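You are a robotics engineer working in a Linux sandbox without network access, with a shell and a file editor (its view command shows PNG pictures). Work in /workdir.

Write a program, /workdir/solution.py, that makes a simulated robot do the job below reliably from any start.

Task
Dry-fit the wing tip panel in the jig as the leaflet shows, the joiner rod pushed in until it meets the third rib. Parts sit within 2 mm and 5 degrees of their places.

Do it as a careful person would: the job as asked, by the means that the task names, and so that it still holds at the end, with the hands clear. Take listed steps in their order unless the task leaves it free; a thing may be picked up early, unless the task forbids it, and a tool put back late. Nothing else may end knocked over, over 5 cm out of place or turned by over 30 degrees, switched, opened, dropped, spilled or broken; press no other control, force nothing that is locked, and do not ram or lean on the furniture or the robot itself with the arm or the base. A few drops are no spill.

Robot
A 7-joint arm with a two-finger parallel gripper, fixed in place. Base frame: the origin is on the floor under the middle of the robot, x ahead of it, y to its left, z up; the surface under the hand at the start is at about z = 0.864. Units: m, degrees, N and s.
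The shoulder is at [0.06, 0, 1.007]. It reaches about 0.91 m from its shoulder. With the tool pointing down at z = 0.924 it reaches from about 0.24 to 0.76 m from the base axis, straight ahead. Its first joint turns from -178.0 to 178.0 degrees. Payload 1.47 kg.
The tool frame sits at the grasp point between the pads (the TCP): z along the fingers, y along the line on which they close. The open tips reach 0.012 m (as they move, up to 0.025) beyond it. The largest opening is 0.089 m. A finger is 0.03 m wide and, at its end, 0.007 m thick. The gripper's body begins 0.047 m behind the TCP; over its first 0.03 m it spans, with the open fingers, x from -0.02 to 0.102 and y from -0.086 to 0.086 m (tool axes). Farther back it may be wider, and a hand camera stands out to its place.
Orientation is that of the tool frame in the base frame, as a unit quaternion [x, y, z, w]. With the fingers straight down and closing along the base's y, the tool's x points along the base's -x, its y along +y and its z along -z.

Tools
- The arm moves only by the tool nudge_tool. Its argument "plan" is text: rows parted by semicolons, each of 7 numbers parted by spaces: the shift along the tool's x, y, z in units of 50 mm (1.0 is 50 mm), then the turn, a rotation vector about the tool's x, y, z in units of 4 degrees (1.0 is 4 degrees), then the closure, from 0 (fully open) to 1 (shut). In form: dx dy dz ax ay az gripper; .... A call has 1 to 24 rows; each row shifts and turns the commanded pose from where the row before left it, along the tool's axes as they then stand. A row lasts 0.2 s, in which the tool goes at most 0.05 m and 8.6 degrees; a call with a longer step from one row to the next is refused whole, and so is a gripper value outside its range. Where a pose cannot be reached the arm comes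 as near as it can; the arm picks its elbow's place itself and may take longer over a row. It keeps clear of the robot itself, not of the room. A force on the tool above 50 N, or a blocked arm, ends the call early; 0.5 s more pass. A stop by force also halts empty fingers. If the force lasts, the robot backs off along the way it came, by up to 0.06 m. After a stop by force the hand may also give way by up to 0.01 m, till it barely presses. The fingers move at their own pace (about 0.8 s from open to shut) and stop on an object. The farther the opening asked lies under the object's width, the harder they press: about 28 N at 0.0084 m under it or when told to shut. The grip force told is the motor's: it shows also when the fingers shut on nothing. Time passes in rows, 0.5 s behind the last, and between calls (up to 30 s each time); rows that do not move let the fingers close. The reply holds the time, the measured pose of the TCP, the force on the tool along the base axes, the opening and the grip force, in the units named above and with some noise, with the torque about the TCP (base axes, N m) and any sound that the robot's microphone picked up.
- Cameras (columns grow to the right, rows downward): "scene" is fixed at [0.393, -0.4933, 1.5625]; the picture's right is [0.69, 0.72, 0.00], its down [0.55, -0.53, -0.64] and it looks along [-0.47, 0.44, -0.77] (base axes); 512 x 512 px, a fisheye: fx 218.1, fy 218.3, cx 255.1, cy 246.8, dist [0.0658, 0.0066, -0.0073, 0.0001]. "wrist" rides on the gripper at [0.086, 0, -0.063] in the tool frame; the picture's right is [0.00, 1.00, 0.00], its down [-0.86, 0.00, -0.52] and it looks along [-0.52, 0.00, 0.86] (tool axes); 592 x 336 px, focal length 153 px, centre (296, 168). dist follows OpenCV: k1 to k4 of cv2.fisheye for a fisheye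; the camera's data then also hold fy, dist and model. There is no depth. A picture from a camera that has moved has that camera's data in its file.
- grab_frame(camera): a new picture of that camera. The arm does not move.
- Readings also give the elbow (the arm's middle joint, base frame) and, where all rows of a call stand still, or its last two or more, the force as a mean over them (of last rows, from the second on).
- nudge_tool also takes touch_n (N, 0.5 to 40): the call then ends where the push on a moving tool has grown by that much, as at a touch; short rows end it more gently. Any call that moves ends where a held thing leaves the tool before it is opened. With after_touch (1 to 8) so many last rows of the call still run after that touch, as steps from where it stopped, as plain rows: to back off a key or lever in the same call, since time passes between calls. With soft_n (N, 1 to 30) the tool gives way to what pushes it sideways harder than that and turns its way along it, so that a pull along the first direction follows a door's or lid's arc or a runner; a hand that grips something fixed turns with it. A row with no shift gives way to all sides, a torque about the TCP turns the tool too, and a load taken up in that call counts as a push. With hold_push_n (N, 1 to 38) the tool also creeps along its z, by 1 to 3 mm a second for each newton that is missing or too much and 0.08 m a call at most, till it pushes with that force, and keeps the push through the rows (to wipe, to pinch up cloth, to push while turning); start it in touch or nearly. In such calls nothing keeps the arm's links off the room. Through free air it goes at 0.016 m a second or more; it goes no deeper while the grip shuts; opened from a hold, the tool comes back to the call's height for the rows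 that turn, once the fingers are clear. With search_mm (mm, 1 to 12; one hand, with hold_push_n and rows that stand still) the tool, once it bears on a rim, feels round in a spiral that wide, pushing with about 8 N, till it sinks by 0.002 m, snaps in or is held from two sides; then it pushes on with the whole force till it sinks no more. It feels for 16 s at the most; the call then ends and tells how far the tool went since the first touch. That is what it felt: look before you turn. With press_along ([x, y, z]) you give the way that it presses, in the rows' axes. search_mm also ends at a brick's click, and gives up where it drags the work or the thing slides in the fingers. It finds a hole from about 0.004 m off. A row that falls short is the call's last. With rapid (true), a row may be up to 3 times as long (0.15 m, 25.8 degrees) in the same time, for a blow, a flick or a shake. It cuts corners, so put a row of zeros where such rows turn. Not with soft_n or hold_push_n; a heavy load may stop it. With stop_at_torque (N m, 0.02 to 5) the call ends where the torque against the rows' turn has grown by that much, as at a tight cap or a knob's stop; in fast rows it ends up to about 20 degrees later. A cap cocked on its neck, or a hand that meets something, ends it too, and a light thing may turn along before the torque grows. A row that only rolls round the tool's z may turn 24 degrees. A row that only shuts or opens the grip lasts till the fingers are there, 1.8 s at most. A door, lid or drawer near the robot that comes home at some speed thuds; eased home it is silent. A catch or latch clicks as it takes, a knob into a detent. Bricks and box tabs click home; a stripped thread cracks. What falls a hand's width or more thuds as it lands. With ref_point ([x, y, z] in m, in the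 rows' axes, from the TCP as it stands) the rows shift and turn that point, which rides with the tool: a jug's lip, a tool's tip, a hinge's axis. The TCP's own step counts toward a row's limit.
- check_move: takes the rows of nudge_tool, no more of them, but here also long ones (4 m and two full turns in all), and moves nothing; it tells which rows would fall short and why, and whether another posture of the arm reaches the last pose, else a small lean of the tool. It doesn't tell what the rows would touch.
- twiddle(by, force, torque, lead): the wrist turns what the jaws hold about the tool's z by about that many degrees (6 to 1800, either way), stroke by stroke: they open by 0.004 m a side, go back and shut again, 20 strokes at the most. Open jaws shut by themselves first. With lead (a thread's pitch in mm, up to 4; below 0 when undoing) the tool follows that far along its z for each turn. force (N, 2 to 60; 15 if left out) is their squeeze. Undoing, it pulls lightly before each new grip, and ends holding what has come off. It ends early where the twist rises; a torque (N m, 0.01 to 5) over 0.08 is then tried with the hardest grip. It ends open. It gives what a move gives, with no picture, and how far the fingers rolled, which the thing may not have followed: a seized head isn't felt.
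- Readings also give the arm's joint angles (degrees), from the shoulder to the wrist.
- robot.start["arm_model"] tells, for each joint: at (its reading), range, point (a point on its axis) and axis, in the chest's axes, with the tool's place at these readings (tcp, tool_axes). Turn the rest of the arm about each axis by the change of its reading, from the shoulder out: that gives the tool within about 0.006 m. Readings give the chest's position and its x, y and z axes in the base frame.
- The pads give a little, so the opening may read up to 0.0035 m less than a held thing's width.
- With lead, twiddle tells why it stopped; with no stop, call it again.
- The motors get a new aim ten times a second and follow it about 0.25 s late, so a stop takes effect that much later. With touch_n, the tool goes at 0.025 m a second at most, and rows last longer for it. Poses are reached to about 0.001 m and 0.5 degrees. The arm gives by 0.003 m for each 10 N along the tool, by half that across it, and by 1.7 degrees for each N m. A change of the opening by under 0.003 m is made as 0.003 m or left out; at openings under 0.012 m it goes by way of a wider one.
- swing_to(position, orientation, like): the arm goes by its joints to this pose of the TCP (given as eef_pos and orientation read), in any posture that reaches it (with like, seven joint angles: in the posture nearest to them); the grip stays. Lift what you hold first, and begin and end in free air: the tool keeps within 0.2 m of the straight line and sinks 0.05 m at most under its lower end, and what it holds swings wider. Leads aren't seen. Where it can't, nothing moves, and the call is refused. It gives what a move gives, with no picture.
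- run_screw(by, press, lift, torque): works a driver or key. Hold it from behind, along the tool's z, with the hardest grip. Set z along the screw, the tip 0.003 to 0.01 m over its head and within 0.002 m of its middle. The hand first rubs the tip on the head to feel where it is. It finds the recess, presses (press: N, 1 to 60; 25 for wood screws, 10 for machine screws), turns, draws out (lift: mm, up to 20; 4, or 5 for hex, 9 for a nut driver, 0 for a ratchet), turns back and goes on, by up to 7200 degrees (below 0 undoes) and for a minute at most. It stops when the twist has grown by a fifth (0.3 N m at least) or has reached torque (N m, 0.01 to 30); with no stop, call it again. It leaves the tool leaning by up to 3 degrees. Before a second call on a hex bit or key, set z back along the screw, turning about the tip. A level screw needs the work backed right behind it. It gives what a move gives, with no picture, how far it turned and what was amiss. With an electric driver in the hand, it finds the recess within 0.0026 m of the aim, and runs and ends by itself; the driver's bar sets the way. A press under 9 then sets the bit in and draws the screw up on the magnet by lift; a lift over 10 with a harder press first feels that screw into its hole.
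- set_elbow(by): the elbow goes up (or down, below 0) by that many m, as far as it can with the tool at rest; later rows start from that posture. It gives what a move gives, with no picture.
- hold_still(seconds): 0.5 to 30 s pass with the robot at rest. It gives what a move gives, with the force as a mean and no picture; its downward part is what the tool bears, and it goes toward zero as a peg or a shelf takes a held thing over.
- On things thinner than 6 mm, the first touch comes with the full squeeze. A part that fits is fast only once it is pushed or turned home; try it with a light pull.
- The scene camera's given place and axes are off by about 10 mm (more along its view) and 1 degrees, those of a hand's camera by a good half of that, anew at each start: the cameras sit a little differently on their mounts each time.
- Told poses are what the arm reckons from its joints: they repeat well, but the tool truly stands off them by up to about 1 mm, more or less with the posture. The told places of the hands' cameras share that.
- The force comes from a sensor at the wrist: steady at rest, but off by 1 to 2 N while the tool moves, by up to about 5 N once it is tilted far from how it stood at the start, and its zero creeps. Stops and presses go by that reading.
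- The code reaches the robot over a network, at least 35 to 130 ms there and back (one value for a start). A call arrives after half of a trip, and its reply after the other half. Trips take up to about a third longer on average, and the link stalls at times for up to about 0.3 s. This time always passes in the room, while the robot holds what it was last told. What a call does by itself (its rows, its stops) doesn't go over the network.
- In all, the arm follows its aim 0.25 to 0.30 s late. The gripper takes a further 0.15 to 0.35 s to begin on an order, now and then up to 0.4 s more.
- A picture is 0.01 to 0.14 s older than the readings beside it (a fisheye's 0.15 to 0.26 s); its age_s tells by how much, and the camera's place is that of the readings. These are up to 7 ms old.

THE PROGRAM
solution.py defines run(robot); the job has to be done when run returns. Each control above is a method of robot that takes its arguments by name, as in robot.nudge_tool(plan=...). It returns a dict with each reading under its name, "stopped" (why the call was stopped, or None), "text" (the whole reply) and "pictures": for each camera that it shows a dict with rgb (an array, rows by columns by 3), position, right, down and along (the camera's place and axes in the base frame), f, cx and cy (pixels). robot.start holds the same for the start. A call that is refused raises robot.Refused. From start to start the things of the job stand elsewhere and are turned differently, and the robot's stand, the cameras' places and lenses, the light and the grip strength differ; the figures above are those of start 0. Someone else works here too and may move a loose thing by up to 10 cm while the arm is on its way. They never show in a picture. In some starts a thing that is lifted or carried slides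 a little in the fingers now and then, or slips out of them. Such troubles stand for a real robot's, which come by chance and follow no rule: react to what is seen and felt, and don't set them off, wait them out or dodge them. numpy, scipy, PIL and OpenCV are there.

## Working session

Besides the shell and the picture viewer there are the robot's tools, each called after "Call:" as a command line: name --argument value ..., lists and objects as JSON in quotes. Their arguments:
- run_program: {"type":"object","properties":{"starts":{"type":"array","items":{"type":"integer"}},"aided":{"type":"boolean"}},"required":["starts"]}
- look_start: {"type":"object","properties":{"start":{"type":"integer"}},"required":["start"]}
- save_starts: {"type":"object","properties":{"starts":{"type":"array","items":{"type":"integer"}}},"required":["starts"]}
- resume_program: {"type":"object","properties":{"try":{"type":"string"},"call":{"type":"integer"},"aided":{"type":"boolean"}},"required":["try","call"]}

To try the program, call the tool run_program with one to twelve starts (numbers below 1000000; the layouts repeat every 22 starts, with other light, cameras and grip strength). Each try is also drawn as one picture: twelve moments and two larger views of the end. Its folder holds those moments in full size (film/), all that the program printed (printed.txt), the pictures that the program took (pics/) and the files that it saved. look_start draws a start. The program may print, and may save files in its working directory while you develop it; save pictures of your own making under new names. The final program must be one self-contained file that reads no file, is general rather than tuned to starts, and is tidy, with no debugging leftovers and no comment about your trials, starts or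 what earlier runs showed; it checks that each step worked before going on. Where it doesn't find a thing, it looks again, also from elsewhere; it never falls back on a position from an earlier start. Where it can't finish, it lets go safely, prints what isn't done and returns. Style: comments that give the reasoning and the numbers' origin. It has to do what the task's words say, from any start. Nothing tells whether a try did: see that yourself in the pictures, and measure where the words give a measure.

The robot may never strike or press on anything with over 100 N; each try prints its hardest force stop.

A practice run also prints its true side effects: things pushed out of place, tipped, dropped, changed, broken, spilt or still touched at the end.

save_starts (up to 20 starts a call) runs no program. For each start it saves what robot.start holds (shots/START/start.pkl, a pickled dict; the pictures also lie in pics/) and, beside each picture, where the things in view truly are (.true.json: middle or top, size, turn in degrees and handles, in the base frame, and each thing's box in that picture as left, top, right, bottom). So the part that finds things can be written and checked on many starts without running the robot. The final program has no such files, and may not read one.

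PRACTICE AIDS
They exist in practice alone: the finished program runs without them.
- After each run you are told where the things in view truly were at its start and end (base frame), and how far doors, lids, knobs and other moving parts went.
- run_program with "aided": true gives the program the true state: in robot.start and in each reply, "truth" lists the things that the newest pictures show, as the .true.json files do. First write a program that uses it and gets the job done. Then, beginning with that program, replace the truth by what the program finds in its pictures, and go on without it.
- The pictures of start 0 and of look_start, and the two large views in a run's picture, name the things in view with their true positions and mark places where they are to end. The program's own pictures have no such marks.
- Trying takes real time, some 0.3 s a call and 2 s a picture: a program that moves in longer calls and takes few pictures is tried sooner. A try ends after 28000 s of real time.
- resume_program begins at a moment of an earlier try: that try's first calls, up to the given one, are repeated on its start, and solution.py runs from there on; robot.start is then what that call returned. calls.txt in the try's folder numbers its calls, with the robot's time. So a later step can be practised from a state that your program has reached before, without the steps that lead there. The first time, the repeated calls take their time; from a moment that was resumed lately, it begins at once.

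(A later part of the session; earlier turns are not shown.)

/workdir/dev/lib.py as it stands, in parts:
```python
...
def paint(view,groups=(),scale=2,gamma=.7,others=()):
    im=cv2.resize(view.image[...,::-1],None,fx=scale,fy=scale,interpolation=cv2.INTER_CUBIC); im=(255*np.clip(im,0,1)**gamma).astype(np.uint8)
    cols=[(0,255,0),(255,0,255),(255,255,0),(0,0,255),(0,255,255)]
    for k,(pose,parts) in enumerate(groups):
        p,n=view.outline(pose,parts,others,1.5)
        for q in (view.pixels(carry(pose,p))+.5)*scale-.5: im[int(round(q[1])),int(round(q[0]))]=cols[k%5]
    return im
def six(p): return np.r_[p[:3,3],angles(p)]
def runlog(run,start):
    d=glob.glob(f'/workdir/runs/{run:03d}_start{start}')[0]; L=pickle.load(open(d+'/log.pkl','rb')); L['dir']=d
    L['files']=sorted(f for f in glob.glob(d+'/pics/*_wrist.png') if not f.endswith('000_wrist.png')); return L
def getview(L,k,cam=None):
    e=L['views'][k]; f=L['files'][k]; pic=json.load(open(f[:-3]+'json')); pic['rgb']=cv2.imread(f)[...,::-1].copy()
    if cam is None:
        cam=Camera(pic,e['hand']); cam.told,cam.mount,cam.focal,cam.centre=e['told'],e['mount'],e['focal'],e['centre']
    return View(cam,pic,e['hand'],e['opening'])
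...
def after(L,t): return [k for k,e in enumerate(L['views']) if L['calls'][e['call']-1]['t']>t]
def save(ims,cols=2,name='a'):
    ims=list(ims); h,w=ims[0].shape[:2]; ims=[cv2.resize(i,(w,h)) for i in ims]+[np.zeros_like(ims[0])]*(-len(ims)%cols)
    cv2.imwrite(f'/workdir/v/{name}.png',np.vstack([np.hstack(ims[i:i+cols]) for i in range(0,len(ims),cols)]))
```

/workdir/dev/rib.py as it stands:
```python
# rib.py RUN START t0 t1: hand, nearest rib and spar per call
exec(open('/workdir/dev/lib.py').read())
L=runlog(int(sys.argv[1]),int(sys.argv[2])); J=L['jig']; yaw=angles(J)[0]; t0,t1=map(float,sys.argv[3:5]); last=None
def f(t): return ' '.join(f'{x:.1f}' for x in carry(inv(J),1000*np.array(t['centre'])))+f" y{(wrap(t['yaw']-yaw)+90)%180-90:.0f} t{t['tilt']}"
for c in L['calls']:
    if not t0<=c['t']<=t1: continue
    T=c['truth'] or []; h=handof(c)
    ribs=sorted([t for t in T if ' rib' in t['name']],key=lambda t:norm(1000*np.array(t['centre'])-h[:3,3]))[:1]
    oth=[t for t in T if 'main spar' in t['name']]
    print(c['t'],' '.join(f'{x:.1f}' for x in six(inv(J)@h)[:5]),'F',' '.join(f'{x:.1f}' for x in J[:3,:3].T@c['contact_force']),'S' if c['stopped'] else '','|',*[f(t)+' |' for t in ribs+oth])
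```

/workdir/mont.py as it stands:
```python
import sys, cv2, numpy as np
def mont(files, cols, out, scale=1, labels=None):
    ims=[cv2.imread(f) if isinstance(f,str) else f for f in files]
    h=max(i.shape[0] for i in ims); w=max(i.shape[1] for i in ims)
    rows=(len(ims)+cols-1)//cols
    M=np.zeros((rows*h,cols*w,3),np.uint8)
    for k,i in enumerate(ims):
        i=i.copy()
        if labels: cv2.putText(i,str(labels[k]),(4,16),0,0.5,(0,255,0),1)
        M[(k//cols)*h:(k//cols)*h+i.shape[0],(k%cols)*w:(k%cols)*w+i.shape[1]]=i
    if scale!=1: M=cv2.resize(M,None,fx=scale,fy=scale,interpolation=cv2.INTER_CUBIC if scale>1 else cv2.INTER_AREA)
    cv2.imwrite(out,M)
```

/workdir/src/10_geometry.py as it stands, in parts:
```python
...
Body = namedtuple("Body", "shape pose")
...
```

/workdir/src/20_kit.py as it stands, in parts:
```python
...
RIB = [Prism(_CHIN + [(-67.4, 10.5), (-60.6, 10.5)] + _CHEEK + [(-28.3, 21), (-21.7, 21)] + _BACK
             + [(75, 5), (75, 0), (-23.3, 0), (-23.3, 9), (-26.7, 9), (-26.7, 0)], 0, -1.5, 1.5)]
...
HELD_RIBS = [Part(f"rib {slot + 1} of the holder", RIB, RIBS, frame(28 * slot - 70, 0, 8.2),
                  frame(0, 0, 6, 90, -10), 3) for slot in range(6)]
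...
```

```bash
cd /workdir && python3 dev/rib.py 35 53 392 424 | awk 'NR%2==1'; echo; python3 dev/rib.py 35 53 468 522 | awk 'NR%2==1'; echo; python3 dev/rib.py 35 56 322 348; grep -h "main spar stand" -A2 runs/035_start*/notes.txt | grep grip | awk '{printf "%s ", $2}'
```

```text
392.6 384.1 -108.1 21.7 108.2 -10.1 F 0.1 0.5 -0.1  | 383.5 -107.6 30.1 y18 t0 | -0.3 -35.5 8.1 y-0 t0 |
396.1 125.8 -10.1 58.8 90.2 -9.9 F 0.2 0.5 -0.1  | 125.6 -8.8 67.1 y-0 t0 | -0.3 -35.5 8.1 y-0 t0 |
399.5 124.9 -9.3 31.6 89.7 -12.4 F 0.0 0.4 0.1  | 124.2 -8.8 40.1 y-0 t2 | -0.3 -35.5 8.1 y-0 t0 |
402.6 125.1 -8.7 13.6 89.7 -12.4 F 0.0 0.0 2.2  | 124.9 -8.1 22.1 y-0 t2 | -0.3 -35.5 8.1 y-0 t1 |
405.8 125.0 -9.4 13.5 89.7 -12.5 F 0.1 0.4 1.4 S | 124.9 -8.1 22.1 y-0 t2 | -0.3 -35.5 8.1 y-0 t0 |
408.8 125.9 -8.7 13.4 89.8 -12.3 F 0.4 0.1 2.6  | 126.3 -8.1 22.1 y-0 t2 | 0.4 -36.2 8.1 y-0 t0 |
410.7 125.5 -8.6 13.4 89.7 -12.4 F 0.9 0.4 2.6  | 124.9 -8.1 22.1 y-0 t2 | 1.1 -35.5 8.1 y-0 t0 |
413.8 125.0 -9.7 13.5 89.8 -12.5 F 0.3 -0.0 1.5 S | 124.9 -9.6 22.1 y-0 t2 | -0.3 -35.5 8.1 y-0 t0 |
416.8 125.1 -8.8 13.6 89.7 -12.7 F -0.6 0.1 2.7  | 124.9 -8.1 22.1 y-0 t2 | -0.3 -35.5 8.1 y-0 t0 |
419.0 125.0 -8.8 38.7 89.8 -12.8 F 0.1 0.4 -0.1  | 124.9 -8.1 47.1 y-0 t2 | -0.3 -35.5 8.1 y-0 t0 |
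420.6 125.3 -9.2 58.9 89.7 -12.8 F 0.4 0.1 -0.3  | 125.6 -8.8 68.1 y-0 t2 | -0.3 -35.5 8.1 y-0 t0 |
423.0 124.9 -8.2 32.6 89.7 -10.1 F 0.1 0.6 -0.1  | 124.9 -6.7 41.1 y-0 t1 | -0.3 -35.5 8.1 y-0 t0 |

468.6 383.5 -106.2 59.1 107.5 -10.1 F 0.2 0.5 -0.6  | 382.8 -104.1 68.1 y18 t0 | 1.1 -35.5 8.1 y-0 t0 |
473.4 125.7 -9.0 33.3 90.3 -10.0 F 0.2 0.8 0.2  | 125.6 -7.4 40.1 y-0 t0 | 1.1 -35.5 8.1 y-0 t0 |
475.9 125.8 -9.2 23.8 90.2 -12.4 F 0.4 0.6 0.1 S | 125.6 -7.4 31.1 y-0 t2 | 0.4 -36.2 8.1 y-0 t0 |
479.0 125.7 -9.3 22.8 90.2 -12.4 F -1.1 0.4 0.1  | 125.6 -7.4 30.1 y-0 t2 | 1.1 -35.5 8.1 y-0 t0 |
481.2 125.6 -9.2 15.2 90.2 -12.4 F 0.0 0.6 2.1  | 125.6 -7.4 22.1 y-0 t2 | 1.1 -35.5 8.1 y-0 t0 |
484.4 125.7 -9.7 15.2 90.2 -12.4 F -0.7 0.3 1.9 S | 126.3 -8.1 22.1 y-0 t2 | 0.4 -36.2 8.1 y-0 t2 |
487.4 125.7 -10.3 15.2 90.2 -12.3 F -1.1 -0.2 3.6  | 125.6 -8.8 22.1 y-0 t2 | 0.4 -34.8 8.1 y-0 t1 |
489.2 125.9 -9.6 15.2 90.2 -12.3 F -0.4 -0.1 2.1  | 125.6 -7.4 22.1 y-0 t2 | 1.1 -35.5 8.1 y-0 t1 |
492.4 125.9 -9.8 15.3 90.2 -12.3 F -0.7 0.7 1.1 S | 126.3 -8.1 22.1 y-0 t2 | 1.1 -35.5 8.1 y-0 t1 |
494.4 126.4 -9.2 40.2 90.2 -12.4 F -0.1 1.1 -0.6  | 126.3 -8.1 47.1 y-0 t2 | 1.1 -35.5 8.1 y-0 t0 |
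495.9 125.5 -9.8 58.7 89.6 -10.2 F 0.1 0.9 -0.3  | 124.9 -8.1 66.1 y-0 t0 | 1.1 -35.5 8.1 y-0 t0 |
498.5 126.0 -11.0 31.0 90.1 -12.4 F -0.1 0.8 -0.1  | 126.3 -9.6 38.1 y-0 t2 | 1.1 -35.5 8.1 y-0 t0 |
500.9 125.9 -10.8 23.7 90.0 -12.4 F -0.1 0.4 1.1  | 125.6 -8.8 30.1 y-0 t2 | 1.1 -35.5 8.1 y-0 t0 |
504.6 125.6 -9.8 15.2 90.0 -12.4 F -0.4 0.3 0.5 S | 125.6 -8.8 22.1 y-0 t2 | 1.1 -35.5 8.1 y-0 t0 |
507.6 125.7 -9.9 15.1 90.0 -12.5 F -1.1 0.4 2.4  | 125.6 -8.8 22.1 y-0 t2 | 0.4 -36.2 8.1 y-0 t1 |
509.4 125.6 -10.0 15.2 90.0 -12.5 F -0.2 1.2 2.0  | 125.6 -8.8 22.1 y-0 t2 | 0.4 -36.2 8.1 y-0 t1 |
512.8 126.0 -11.9 12.7 90.0 -12.0 F -0.6 -1.6 0.5 S | 125.6 -10.3 20.1 y-0 t2 | 1.1 -35.5 8.1 y-0 t0 |
515.8 125.9 -11.9 12.3 90.0 -12.0 F -0.9 -4.9 1.4  | 125.6 -10.3 19.1 y-0 t2 | 1.1 -35.5 8.1 y-0 t0 |
518.1 125.8 -11.6 9.0 89.9 -11.5 F -0.8 -0.5 0.5 S | 125.6 -10.3 16.1 y-0 t1 | 1.1 -35.5 8.1 y-0 t0 |
520.9 126.2 -10.3 34.5 89.9 -11.1 F 0.0 1.0 -0.1  | 125.6 -10.3 12.1 y-0 t0 | 1.1 -35.5 8.1 y-0 t0 |

322.9 244.5 -100.8 43.1 71.5 -10.1 F 0.4 0.4 -0.1  | 245.5 -101.8 5.1 y-19 t0 | 0.9 -35.0 8.1 y-0 t0 |
324.2 244.7 -101.6 25.7 71.5 -10.1 F 0.4 0.4 -0.2  | 245.5 -101.8 5.1 y-19 t0 | 0.9 -35.0 8.1 y-0 t0 |
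326.0 244.7 -101.5 -2.7 71.5 -10.1 F 0.3 0.3 0.2  | 245.5 -101.8 5.1 y-19 t0 | 0.9 -35.0 8.1 y-0 t0 |
327.6 244.8 -101.5 -2.7 71.5 -10.1 F 0.4 0.3 0.2  | 244.8 -101.1 5.1 y-18 t0 | 0.9 -35.0 8.1 y-0 t0 |
329.0 245.2 -101.5 23.4 71.5 -10.1 F -0.1 0.4 -0.1  | 246.2 -101.1 15.1 y-18 t0 | 0.9 -35.0 8.1 y-0 t0 |
329.8 244.6 -102.0 58.9 71.5 -10.1 F 0.1 0.3 0.0  | 245.5 -101.8 51.1 y-18 t0 | 0.9 -35.0 8.1 y-0 t0 |
332.2 -25.2 -10.3 59.0 90.3 -10.4 F 0.1 0.4 0.0  | -25.2 -10.2 50.1 y-0 t0 | 0.9 -35.0 8.1 y-0 t0 |
333.8 -25.0 -10.0 31.3 90.2 -10.2 F 0.3 0.4 -0.1  | -24.5 -9.5 23.1 y-0 t0 | 0.9 -35.0 8.1 y-0 t0 |
334.8 -23.8 -11.0 30.0 89.6 -12.4 F 0.0 0.0 0.1  | -23.8 -10.2 22.1 y-0 t2 | 0.9 -35.0 8.1 y-0 t0 |
336.1 -23.8 -10.6 25.0 89.6 -12.4 F -0.4 0.3 0.1 S | -23.1 -9.5 17.1 y-0 t3 | 1.6 -34.3 8.1 y-0 t0 |
336.9 -23.8 -10.2 24.7 89.6 -12.6 F -0.1 0.2 1.1  | -23.1 -9.5 16.1 y-0 t3 | 0.9 -33.6 8.1 y-0 t0 |
339.1 -24.0 -11.6 24.7 89.6 -12.5 F 0.0 0.8 0.5  | -23.1 -10.9 16.1 y-0 t3 | 0.9 -35.0 8.1 y-0 t3 |
340.1 -24.1 -11.4 24.4 89.6 -12.4 F -0.1 0.2 -0.2 S | -23.8 -10.2 16.1 y-0 t3 | 0.9 -35.0 8.1 y-0 t3 |
340.9 -24.0 -10.8 23.9 89.6 -12.6 F 0.0 0.3 0.6  | -23.8 -10.2 16.1 y-0 t3 | 1.6 -34.3 8.1 y-0 t0 |
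343.1 -24.6 -10.9 23.7 89.6 -12.4 F -0.1 0.3 0.4  | -23.8 -10.2 16.1 y-0 t3 | 0.2 -34.3 8.1 y-0 t0 |
344.2 -24.4 -11.0 23.4 89.6 -12.4 F 0.4 0.3 -0.2 S | -23.8 -10.2 15.1 y-0 t2 | 0.9 -35.0 8.1 y-0 t0 |
345.0 -24.4 -10.9 23.0 89.6 -12.4 F -0.1 0.4 0.5  | -23.8 -10.2 15.1 y-0 t2 | 0.9 -35.0 8.1 y-0 t0 |
347.0 -24.0 -11.4 23.4 89.6 -12.8 F -0.5 0.9 0.3 S | -23.8 -10.2 15.1 y-0 t3 | 0.9 -35.0 8.1 y-0 t3 |
348.0 -23.9 -11.3 23.1 89.6 -12.8 F -0.5 1.2 -0.4 S | -23.8 -10.2 15.1 y-0 t2 | 0.9 -35.0 8.1 y-0 t2 |
2.7 2.9 2.8 2.7 3.0 2.9 2.8 2.6 2.9 2.7 2.6 2.7 
```

```bash
cd /workdir && python3 - <<'E'
exec(open('/workdir/dev/lib.py').read())
ims=[]
for n,t in ((52,333),(53,395),(56,332.5),(61,370)):
    L=runlog(35,n); k=after(L,t)[0]; v=getview(L,k); print(six(inv(L['jig'])@v.hand))
    im=paint(v,[(v.hand,[Body(RIB,inv(HELD_RIBS[0].grip))])],scale=3); im0=paint(v,scale=3)
    ims+= [np.hstack([im0[60:760,788:988],im[60:760,788:988]])]
save(ims,4)
E
```

```text
[ 24.3  -10.18  32.78  89.69 -10.06   0.26]
[124.58  -9.93  32.37  90.17  -9.98   0.18]
[-25.04  -9.96  31.3   90.14 -10.22  -0.3 ]
[ 75.26  -9.71  31.88  89.79 -10.03   0.04]
```

View /workdir/v/a.png

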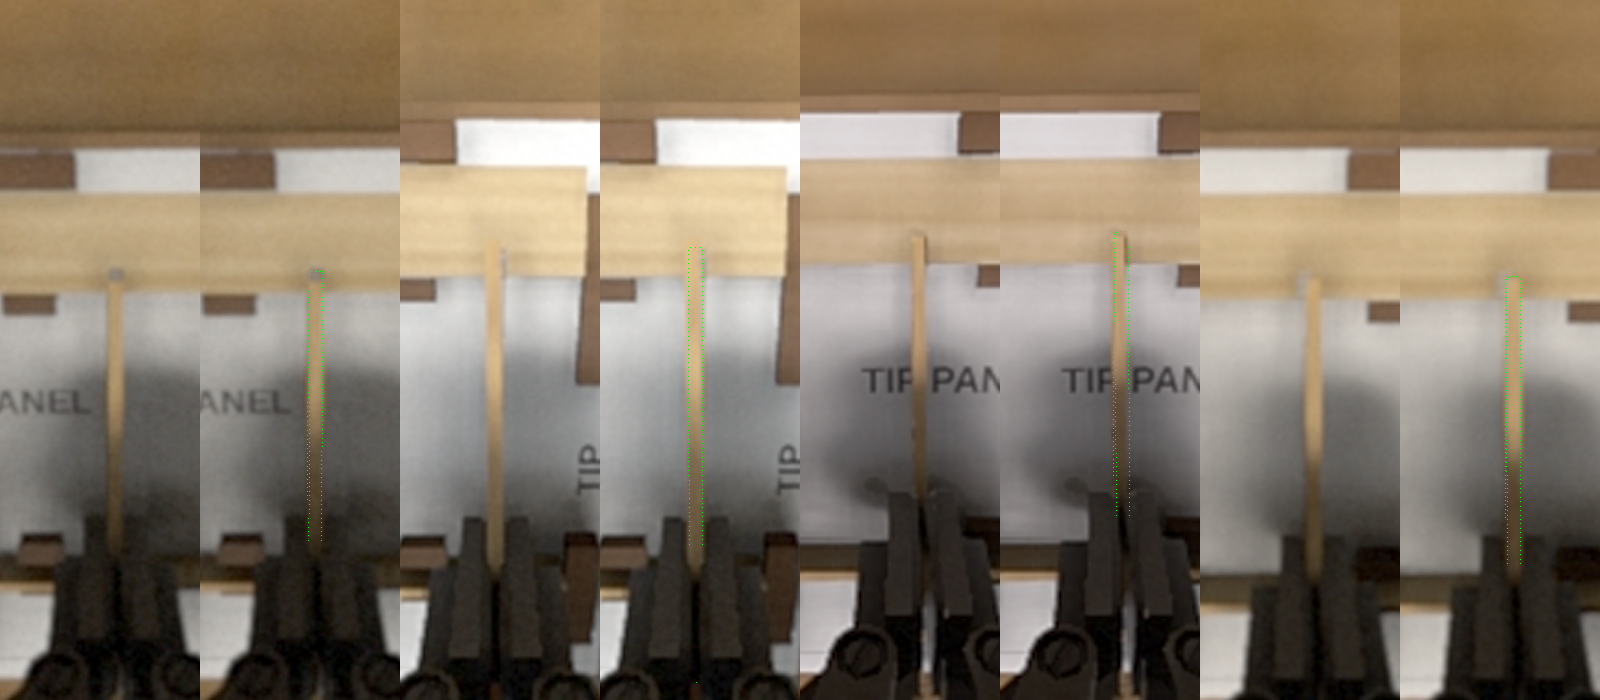

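```bash
cd /workdir && ls && wc -l src/*.py && cat src/10_geometry.py src/20_kit.py
```

```text
__pycache__
build.sh
dev
exp
go.sh
mont.py
old
pics
rect.py
runs
shots
solution.py
src
start0
v
  154 src/10_geometry.py
   91 src/20_kit.py
  315 src/30_vision.py
  180 src/40_arm.py
  232 src/50_job.py
  302 src/55_recover.py
  241 src/60_fit.py
   48 src/70_run.py
   55 src/90_debug.py
 1618 total
"""Dry-fits a model wing's tip panel in its jig, in the order of the leaflet.

Lengths are in mm and angles in degrees; a pose is a 4 x 4 matrix with its z axis up.
"""
from collections import namedtuple
from contextlib import suppress
from functools import cached_property
from itertools import product

import cv2
import numpy as np
from numpy.linalg import inv, norm
from scipy.spatial.transform import Rotation


class Trouble(Exception):
    """A step did not work out; the text says what was seen or felt."""


class Dropped(Trouble):
    """A part has left the fingers; pose tells where it was when that was noticed."""

    def __init__(self, part, pose):
        super().__init__(f"the {part.name} slipped out of the fingers")
        self.pose = pose


# ---------------------------------------------------------------- poses

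def frame(x=0.0, y=0.0, z=0.0, yaw=0.0, pitch=0.0, roll=0.0):
    pose = np.eye(4)
    pose[:3, :3] = Rotation.from_euler("ZYX", [yaw, pitch, roll], degrees=True).as_matrix()
    pose[:3, 3] = x, y, z
    return pose


def twist(six):
    """The pose for a shift and a rotation vector."""
    pose = np.eye(4)
    pose[:3, :3] = Rotation.from_rotvec(six[3:], degrees=True).as_matrix()
    pose[:3, 3] = six[:3]
    return pose


def untwist(pose):
    return np.r_[pose[:3, 3], Rotation.from_matrix(pose[:3, :3]).as_rotvec(degrees=True)]


def carry(pose, points):
    return np.asarray(points, float) @ pose[:3, :3].T + pose[:3, 3]


def angles(pose):
    """Yaw, pitch and roll, as frame takes them."""
    return Rotation.from_matrix(pose[:3, :3]).as_euler("ZYX", degrees=True)


def level(pose, z=None):
    """The same place and heading without any tilt."""
    return frame(pose[0, 3], pose[1, 3], pose[2, 3] if z is None else z, angles(pose)[0])


def wrap(angle):
    return (angle + 180) % 360 - 180


# ---------------------------------------------------------------- solids

class Prism:
    """An outline drawn out along one axis. The outline is given in the two axes that follow
    that one (y z, z x or x y); the far cap may slope along the outline's second axis."""

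    def __init__(self, outline, axis, low, high, slope=0.0):
        flat = np.array(outline, float)
        after = np.roll(flat, -1, axis=0)
        if np.sum(flat[:, 0] * after[:, 1] - flat[:, 1] * after[:, 0]) < 0:
            flat = flat[::-1]
        self.outline, self.low, self.high, self.slope = flat, low, high, slope
        self.sides = np.roll(flat, -1, axis=0) - flat
        self.order = [(axis + 1) % 3, (axis + 2) % 3, axis]

        count = len(flat)
        near = np.c_[flat, np.full(count, low)]
        far = np.c_[flat, high + slope * flat[:, 1]]
        out = np.c_[self.sides[:, 1], -self.sides[:, 0], np.zeros(count)]
        out /= norm(out, axis=1, keepdims=True)
        under, over = np.tile([0, 0, -1.0], (count, 1)), np.tile([0, -slope, 1.0], (count, 1))
        # An edge is its two ends and the normals of the two faces that meet in it.
        edges = np.vstack([np.stack([near, np.roll(near, -1, axis=0), out, under], axis=1),
                           np.stack([far, np.roll(far, -1, axis=0), out, over], axis=1),
                           np.stack([near, far, out, np.roll(out, 1, axis=0)], axis=1)])
        self.edges = edges[..., np.argsort(self.order)]
        self.bounds = np.array([near.min(axis=0), far.max(axis=0)])

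    def blocks(self, starts, ways):
        """Which of these rays pass through the solid."""
        starts, ways = starts[:, self.order], ways[:, self.order] + 1e-12
        spans = (self.bounds[:, None] - starts) / ways
        near = np.flatnonzero(np.maximum(spans.min(axis=0).max(axis=1), 0) < spans.max(axis=0).min(axis=1))
        blocked = np.zeros(len(starts), bool)
        if len(near):
            start, way = starts[near, None], ways[near, None]
            gap = self.outline - start[..., :2]
            across = way[..., 0] * self.sides[:, 1] - way[..., 1] * self.sides[:, 0] + 1e-12
            run = (gap[..., 0] * self.sides[:, 1] - gap[..., 1] * self.sides[:, 0]) / across
            share = (gap[..., 0] * way[..., 1] - gap[..., 1] * way[..., 0]) / across
            wall = (share >= 0) & (share < 1)
            hit = start + run[..., None] * way
            between = (hit[..., 2] > self.low) & (hit[..., 2] < self.high + self.slope * hit[..., 1])
            blocked[near] = (wall & between & (run > 0)).any(axis=1)
            # A cap is met inside the outline if an odd number of walls lies beyond that point.
            for height, slope in ((self.low, 0.0), (self.high, self.slope)):
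                cap = (height + slope * start[..., 1] - start[..., 2]) / (way[..., 2] - slope * way[..., 1])
                blocked[near] |= (cap[:, 0] > 0) & ((wall & (run > cap)).sum(axis=1) % 2 == 1)
        return blocked


def box(x0, x1, y0, y1, z0, z1):
    return Prism([(x0, y0), (x1, y0), (x1, y1), (x0, y1)], 2, z0, z1)


def round_bar(length, diameter):
    turn = np.radians(np.arange(0, 360, 15))
    return Prism(diameter / 2 * np.c_[np.cos(turn), np.sin(turn)], 0, -length / 2, length / 2)


def points_on(shape):
    """Points along all edges, at most 3 mm apart."""
    edges = np.vstack([prism.edges for prism in shape])
    return np.vstack([np.linspace(start, end, int(norm(end - start) / 3) + 2) for start, end in edges[:, :2]])


def core_of(shape):
    """The frame in the middle of a shape, with x along its length."""
    low, high = points_on(shape).min(axis=0), points_on(shape).max(axis=0)
    return frame(*(low + high) / 2, 90 * np.argmax(high - low))


def size_of(shape):
    """Length, width and height."""
    return np.ptp(carry(inv(core_of(shape)), points_on(shape)), axis=0)


DEBUG = []  #D
# A shape is a list of prisms; a body is a shape at a pose.
Body = namedtuple("Body", "shape pose")


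def alone(shape):
    return [Body(shape, np.eye(4))]


def placed(pose, bodies):
    return [Body(body.shape, pose @ body.pose) for body in bodies]


# ---------------------------------------------------------------- the kit
# All sizes were measured in close pictures of the parts. The jig's frame has its origin in the
# middle of the plan, x from root to tip and y from the leading to the trailing edge.

BENCH_Z = 864.0                  # the task's figure; the fingertips feel for the true height
BOARD = 16.3                     # the plan lies this far over the bench
FRONT_EDGE = -100.0              # of the board under the plan
LEDGE = 140.0                    # from here back, the ledge that bears the leaflet may overhang the bench
CLEAR = 75.0                     # at this height over the bench a held part passes over the finished panel
STATIONS = (-125, -75, -25, 25, 75, 125)
SPAR_Y = -35.0
RIB_Y = -10.0                    # a rib's middle; its slot is 25 ahead of that
BORE = (-11.0, 12.3)             # y and z of the holes for the rod


def clamp_jaw(x, side):
    section = [(1.8, 0), (11, 0), (11, 8.8), (3.3, 8.8), (1.8, 6.8)]
    return Prism([(SPAR_Y + side * y, z) for y, z in section], 0, x - 8, x + 8)


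JIG = [box(-165, 165, -95, 95, -0.01, 0),
       box(-159.3, -148.1, -42.8, -27.2, 0, 25.7), box(-159.3, -148.1, -80.8, -67.2, 0, 17.7),
       box(-159.3, -148.1, 63.1, 79, 0, 4.5),
       box(148.1, 159.3, 29.1, 79, 0, 4.5), box(148.1, 159.3, -64.9, -23, 0, 9.7)]
for _x in (-100, 0, 100):
    JIG += [clamp_jaw(_x, 1), clamp_jaw(_x, -1),
            box(_x - 8, _x + 8, 52.1, 58.6, 0, 3.4), box(_x - 15, _x + 15, 85.6, 94.8, 0, 4.4)]
BUILDING_BOARD = [box(-170, 170, FRONT_EDGE, 100, -BOARD, -0.3)]


def notched(depth_from, depth_to):
    """The six notches along one side of a 295 mm stick, as (x, depth) corners."""
    corners = [(-147.5, depth_from)]
    for x in STATIONS:
        corners += [(x - 1.8, depth_from), (x - 1.8, depth_to), (x + 1.8, depth_to), (x + 1.8, depth_from)]
    return corners + [(147.5, depth_from)]


# Flat parts have their origin in the middle of the underside, round ones on the axis.
SPAR = [Prism([(z, x) for x, z in notched(18, 9)] + [(0, 147.5), (0, -147.5)], 1, -1.5, 1.5)]
TRAILING_EDGE = [Prism(notched(-13, -6.3) + [(147.5, 13), (-147.5, 13)], 2, 0, 4.5, slope=-7 / 26)]
TOP_SPAR = [box(-136.5, 136.5, -3, 3, 0, 6)]
DOWEL = [round_bar(273, 6)]
ROD = [round_bar(130, 10)]

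_CHIN = [(-45, 0), (-57, 0.6), (-66, 1.5), (-72.5, 4.6), (-75, 8.9), (-72.5, 12.6), (-67.4, 17)]
_CHEEK = [(-60.6, 20.5), (-55, 22.7), (-47, 24.8), (-38, 26.2), (-28.3, 26.9)]
_BACK = [(-21.7, 27), (-10, 26.4), (0, 25.2), (15, 22.6), (30, 19), (45, 14.8), (60, 10.2)]
RIB = [Prism(_CHIN + [(-67.4, 10.5), (-60.6, 10.5)] + _CHEEK + [(-28.3, 21), (-21.7, 21)] + _BACK
             + [(75, 5), (75, 0), (-23.3, 0), (-23.3, 9), (-26.7, 9), (-26.7, 0)], 0, -1.5, 1.5)]
# The tip block has the ribs' outline and origin, without the notches and the end of the tail.
TIP_BLOCK = [Prism(_CHIN + _CHEEK + _BACK + [(68, 7.8), (68, 0), (-23.1, 0), (-23.1, 18.5), (-26.9, 18.5), (-26.9, 0)],
                   0, -10, 10)]

# The three grey-blue stands, each with its origin on the bench.
RIB_HOLDER = [box(-90, 90, -65.2, 59.4, 0, 7.7), box(-90, 90, -51.5, -42, 7.7, 15.7), box(-90, 90, 29, 41, 7.7, 15.7)]
STICK_REST = [box(-80, 80, -54, 50, 0, 3), box(-80, -70, -54, 50, 3, 17.6), box(70, 80, -54, 50, 3, 17.6)]
_FORK = [(-17.3, 3), (17.3, 3), (17.3, 18), (5.5, 18), (5.5, 14.6), (-5.5, 14.6), (-5.5, 18), (-17.3, 18)]
ROD_REST = [box(-45.3, 45.3, -17.3, 17.3, 0, 3), Prism(_FORK, 0, -45.3, -35.3), Prism(_FORK, 0, 35.3, 45.3)]

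# A stand: its shape, the room that it takes with its parts, the size and height of the patch of colour
# that it makes from above, and how it may be turned against that patch. The tip block lies on the
# bare bench and is its own patch.
Stand = namedtuple("Stand", "name shape extent patch height yaws")
STICKS = Stand("stick rest", STICK_REST, (300, 115), (160, 90), 10, (0, 180))
RIBS = Stand("rib holder", RIB_HOLDER, (185, 155), (175, 120), 10, (0, 180))
JOINER = Stand("joiner rest", ROD_REST, (135, 40), (90, 35), 8, (0,))
BARE = Stand("tip block", [], (25, 155), (140, 20), 20, (90, 270))
STANDS = [STICKS, RIBS, JOINER, BARE]

# A part: where it lies on its stand, the hand's pose on it, its width between the fingers, and how much
# wider they open for it.
Part = namedtuple("Part", "name shape stand stored grip width play", defaults=[11])
# Sticks are taken 50 mm from the jig's middle, where neither clamps nor ribs are in the way.
MAIN_SPAR = Part("main spar", SPAR, STICKS, frame(0, 0, 10.8), frame(-50, 0, 9.5, 180), 3)
EDGE = Part("trailing edge", TRAILING_EDGE, STICKS, frame(0, 33.9, 17.6), frame(50, 0, -1.2, 180), 26)
NOSE = Part("leading edge dowel", DOWEL, STICKS, frame(0, -46.9, 19.3), frame(roll=12) @ frame(-39.5, 0, -5, 180), 6)
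CAP = Part("top spar", TOP_SPAR, STICKS, frame(0, -23.9, 16.2), frame(-39.5, 0, -1, 180), 6)
# Ribs are taken just behind the slot, with the hand leaning 10 degrees to reach the root stations.
HELD_RIBS = [Part(f"rib {slot + 1} of the holder", RIB, RIBS, frame(28 * slot - 70, 0, 8.2),
                  frame(0, 0, 6, 90, -10), 3) for slot in range(6)]
# The block ends up against the last rib, so the fingers may take its crown only.
BLOCK = Part("tip block", TIP_BLOCK, BARE, frame(), frame(0, -22, 20.5, 90), 20, 16)
# The rod is taken behind the fork of its rest, which lets it pass both bores in one grip.
JOINER_ROD = Part("joiner rod", ROD, JOINER, frame(0, 0, 19.6), frame(-63, 0, -5), 10)
PARTS = [MAIN_SPAR, EDGE, *HELD_RIBS, BLOCK, NOSE, CAP, JOINER_ROD]

# Ways to move a part in search of its seat: along the jig, across it and round the upright.
ALONG, ACROSS, ROUND = np.eye(6)[[0, 1, 5]]
```

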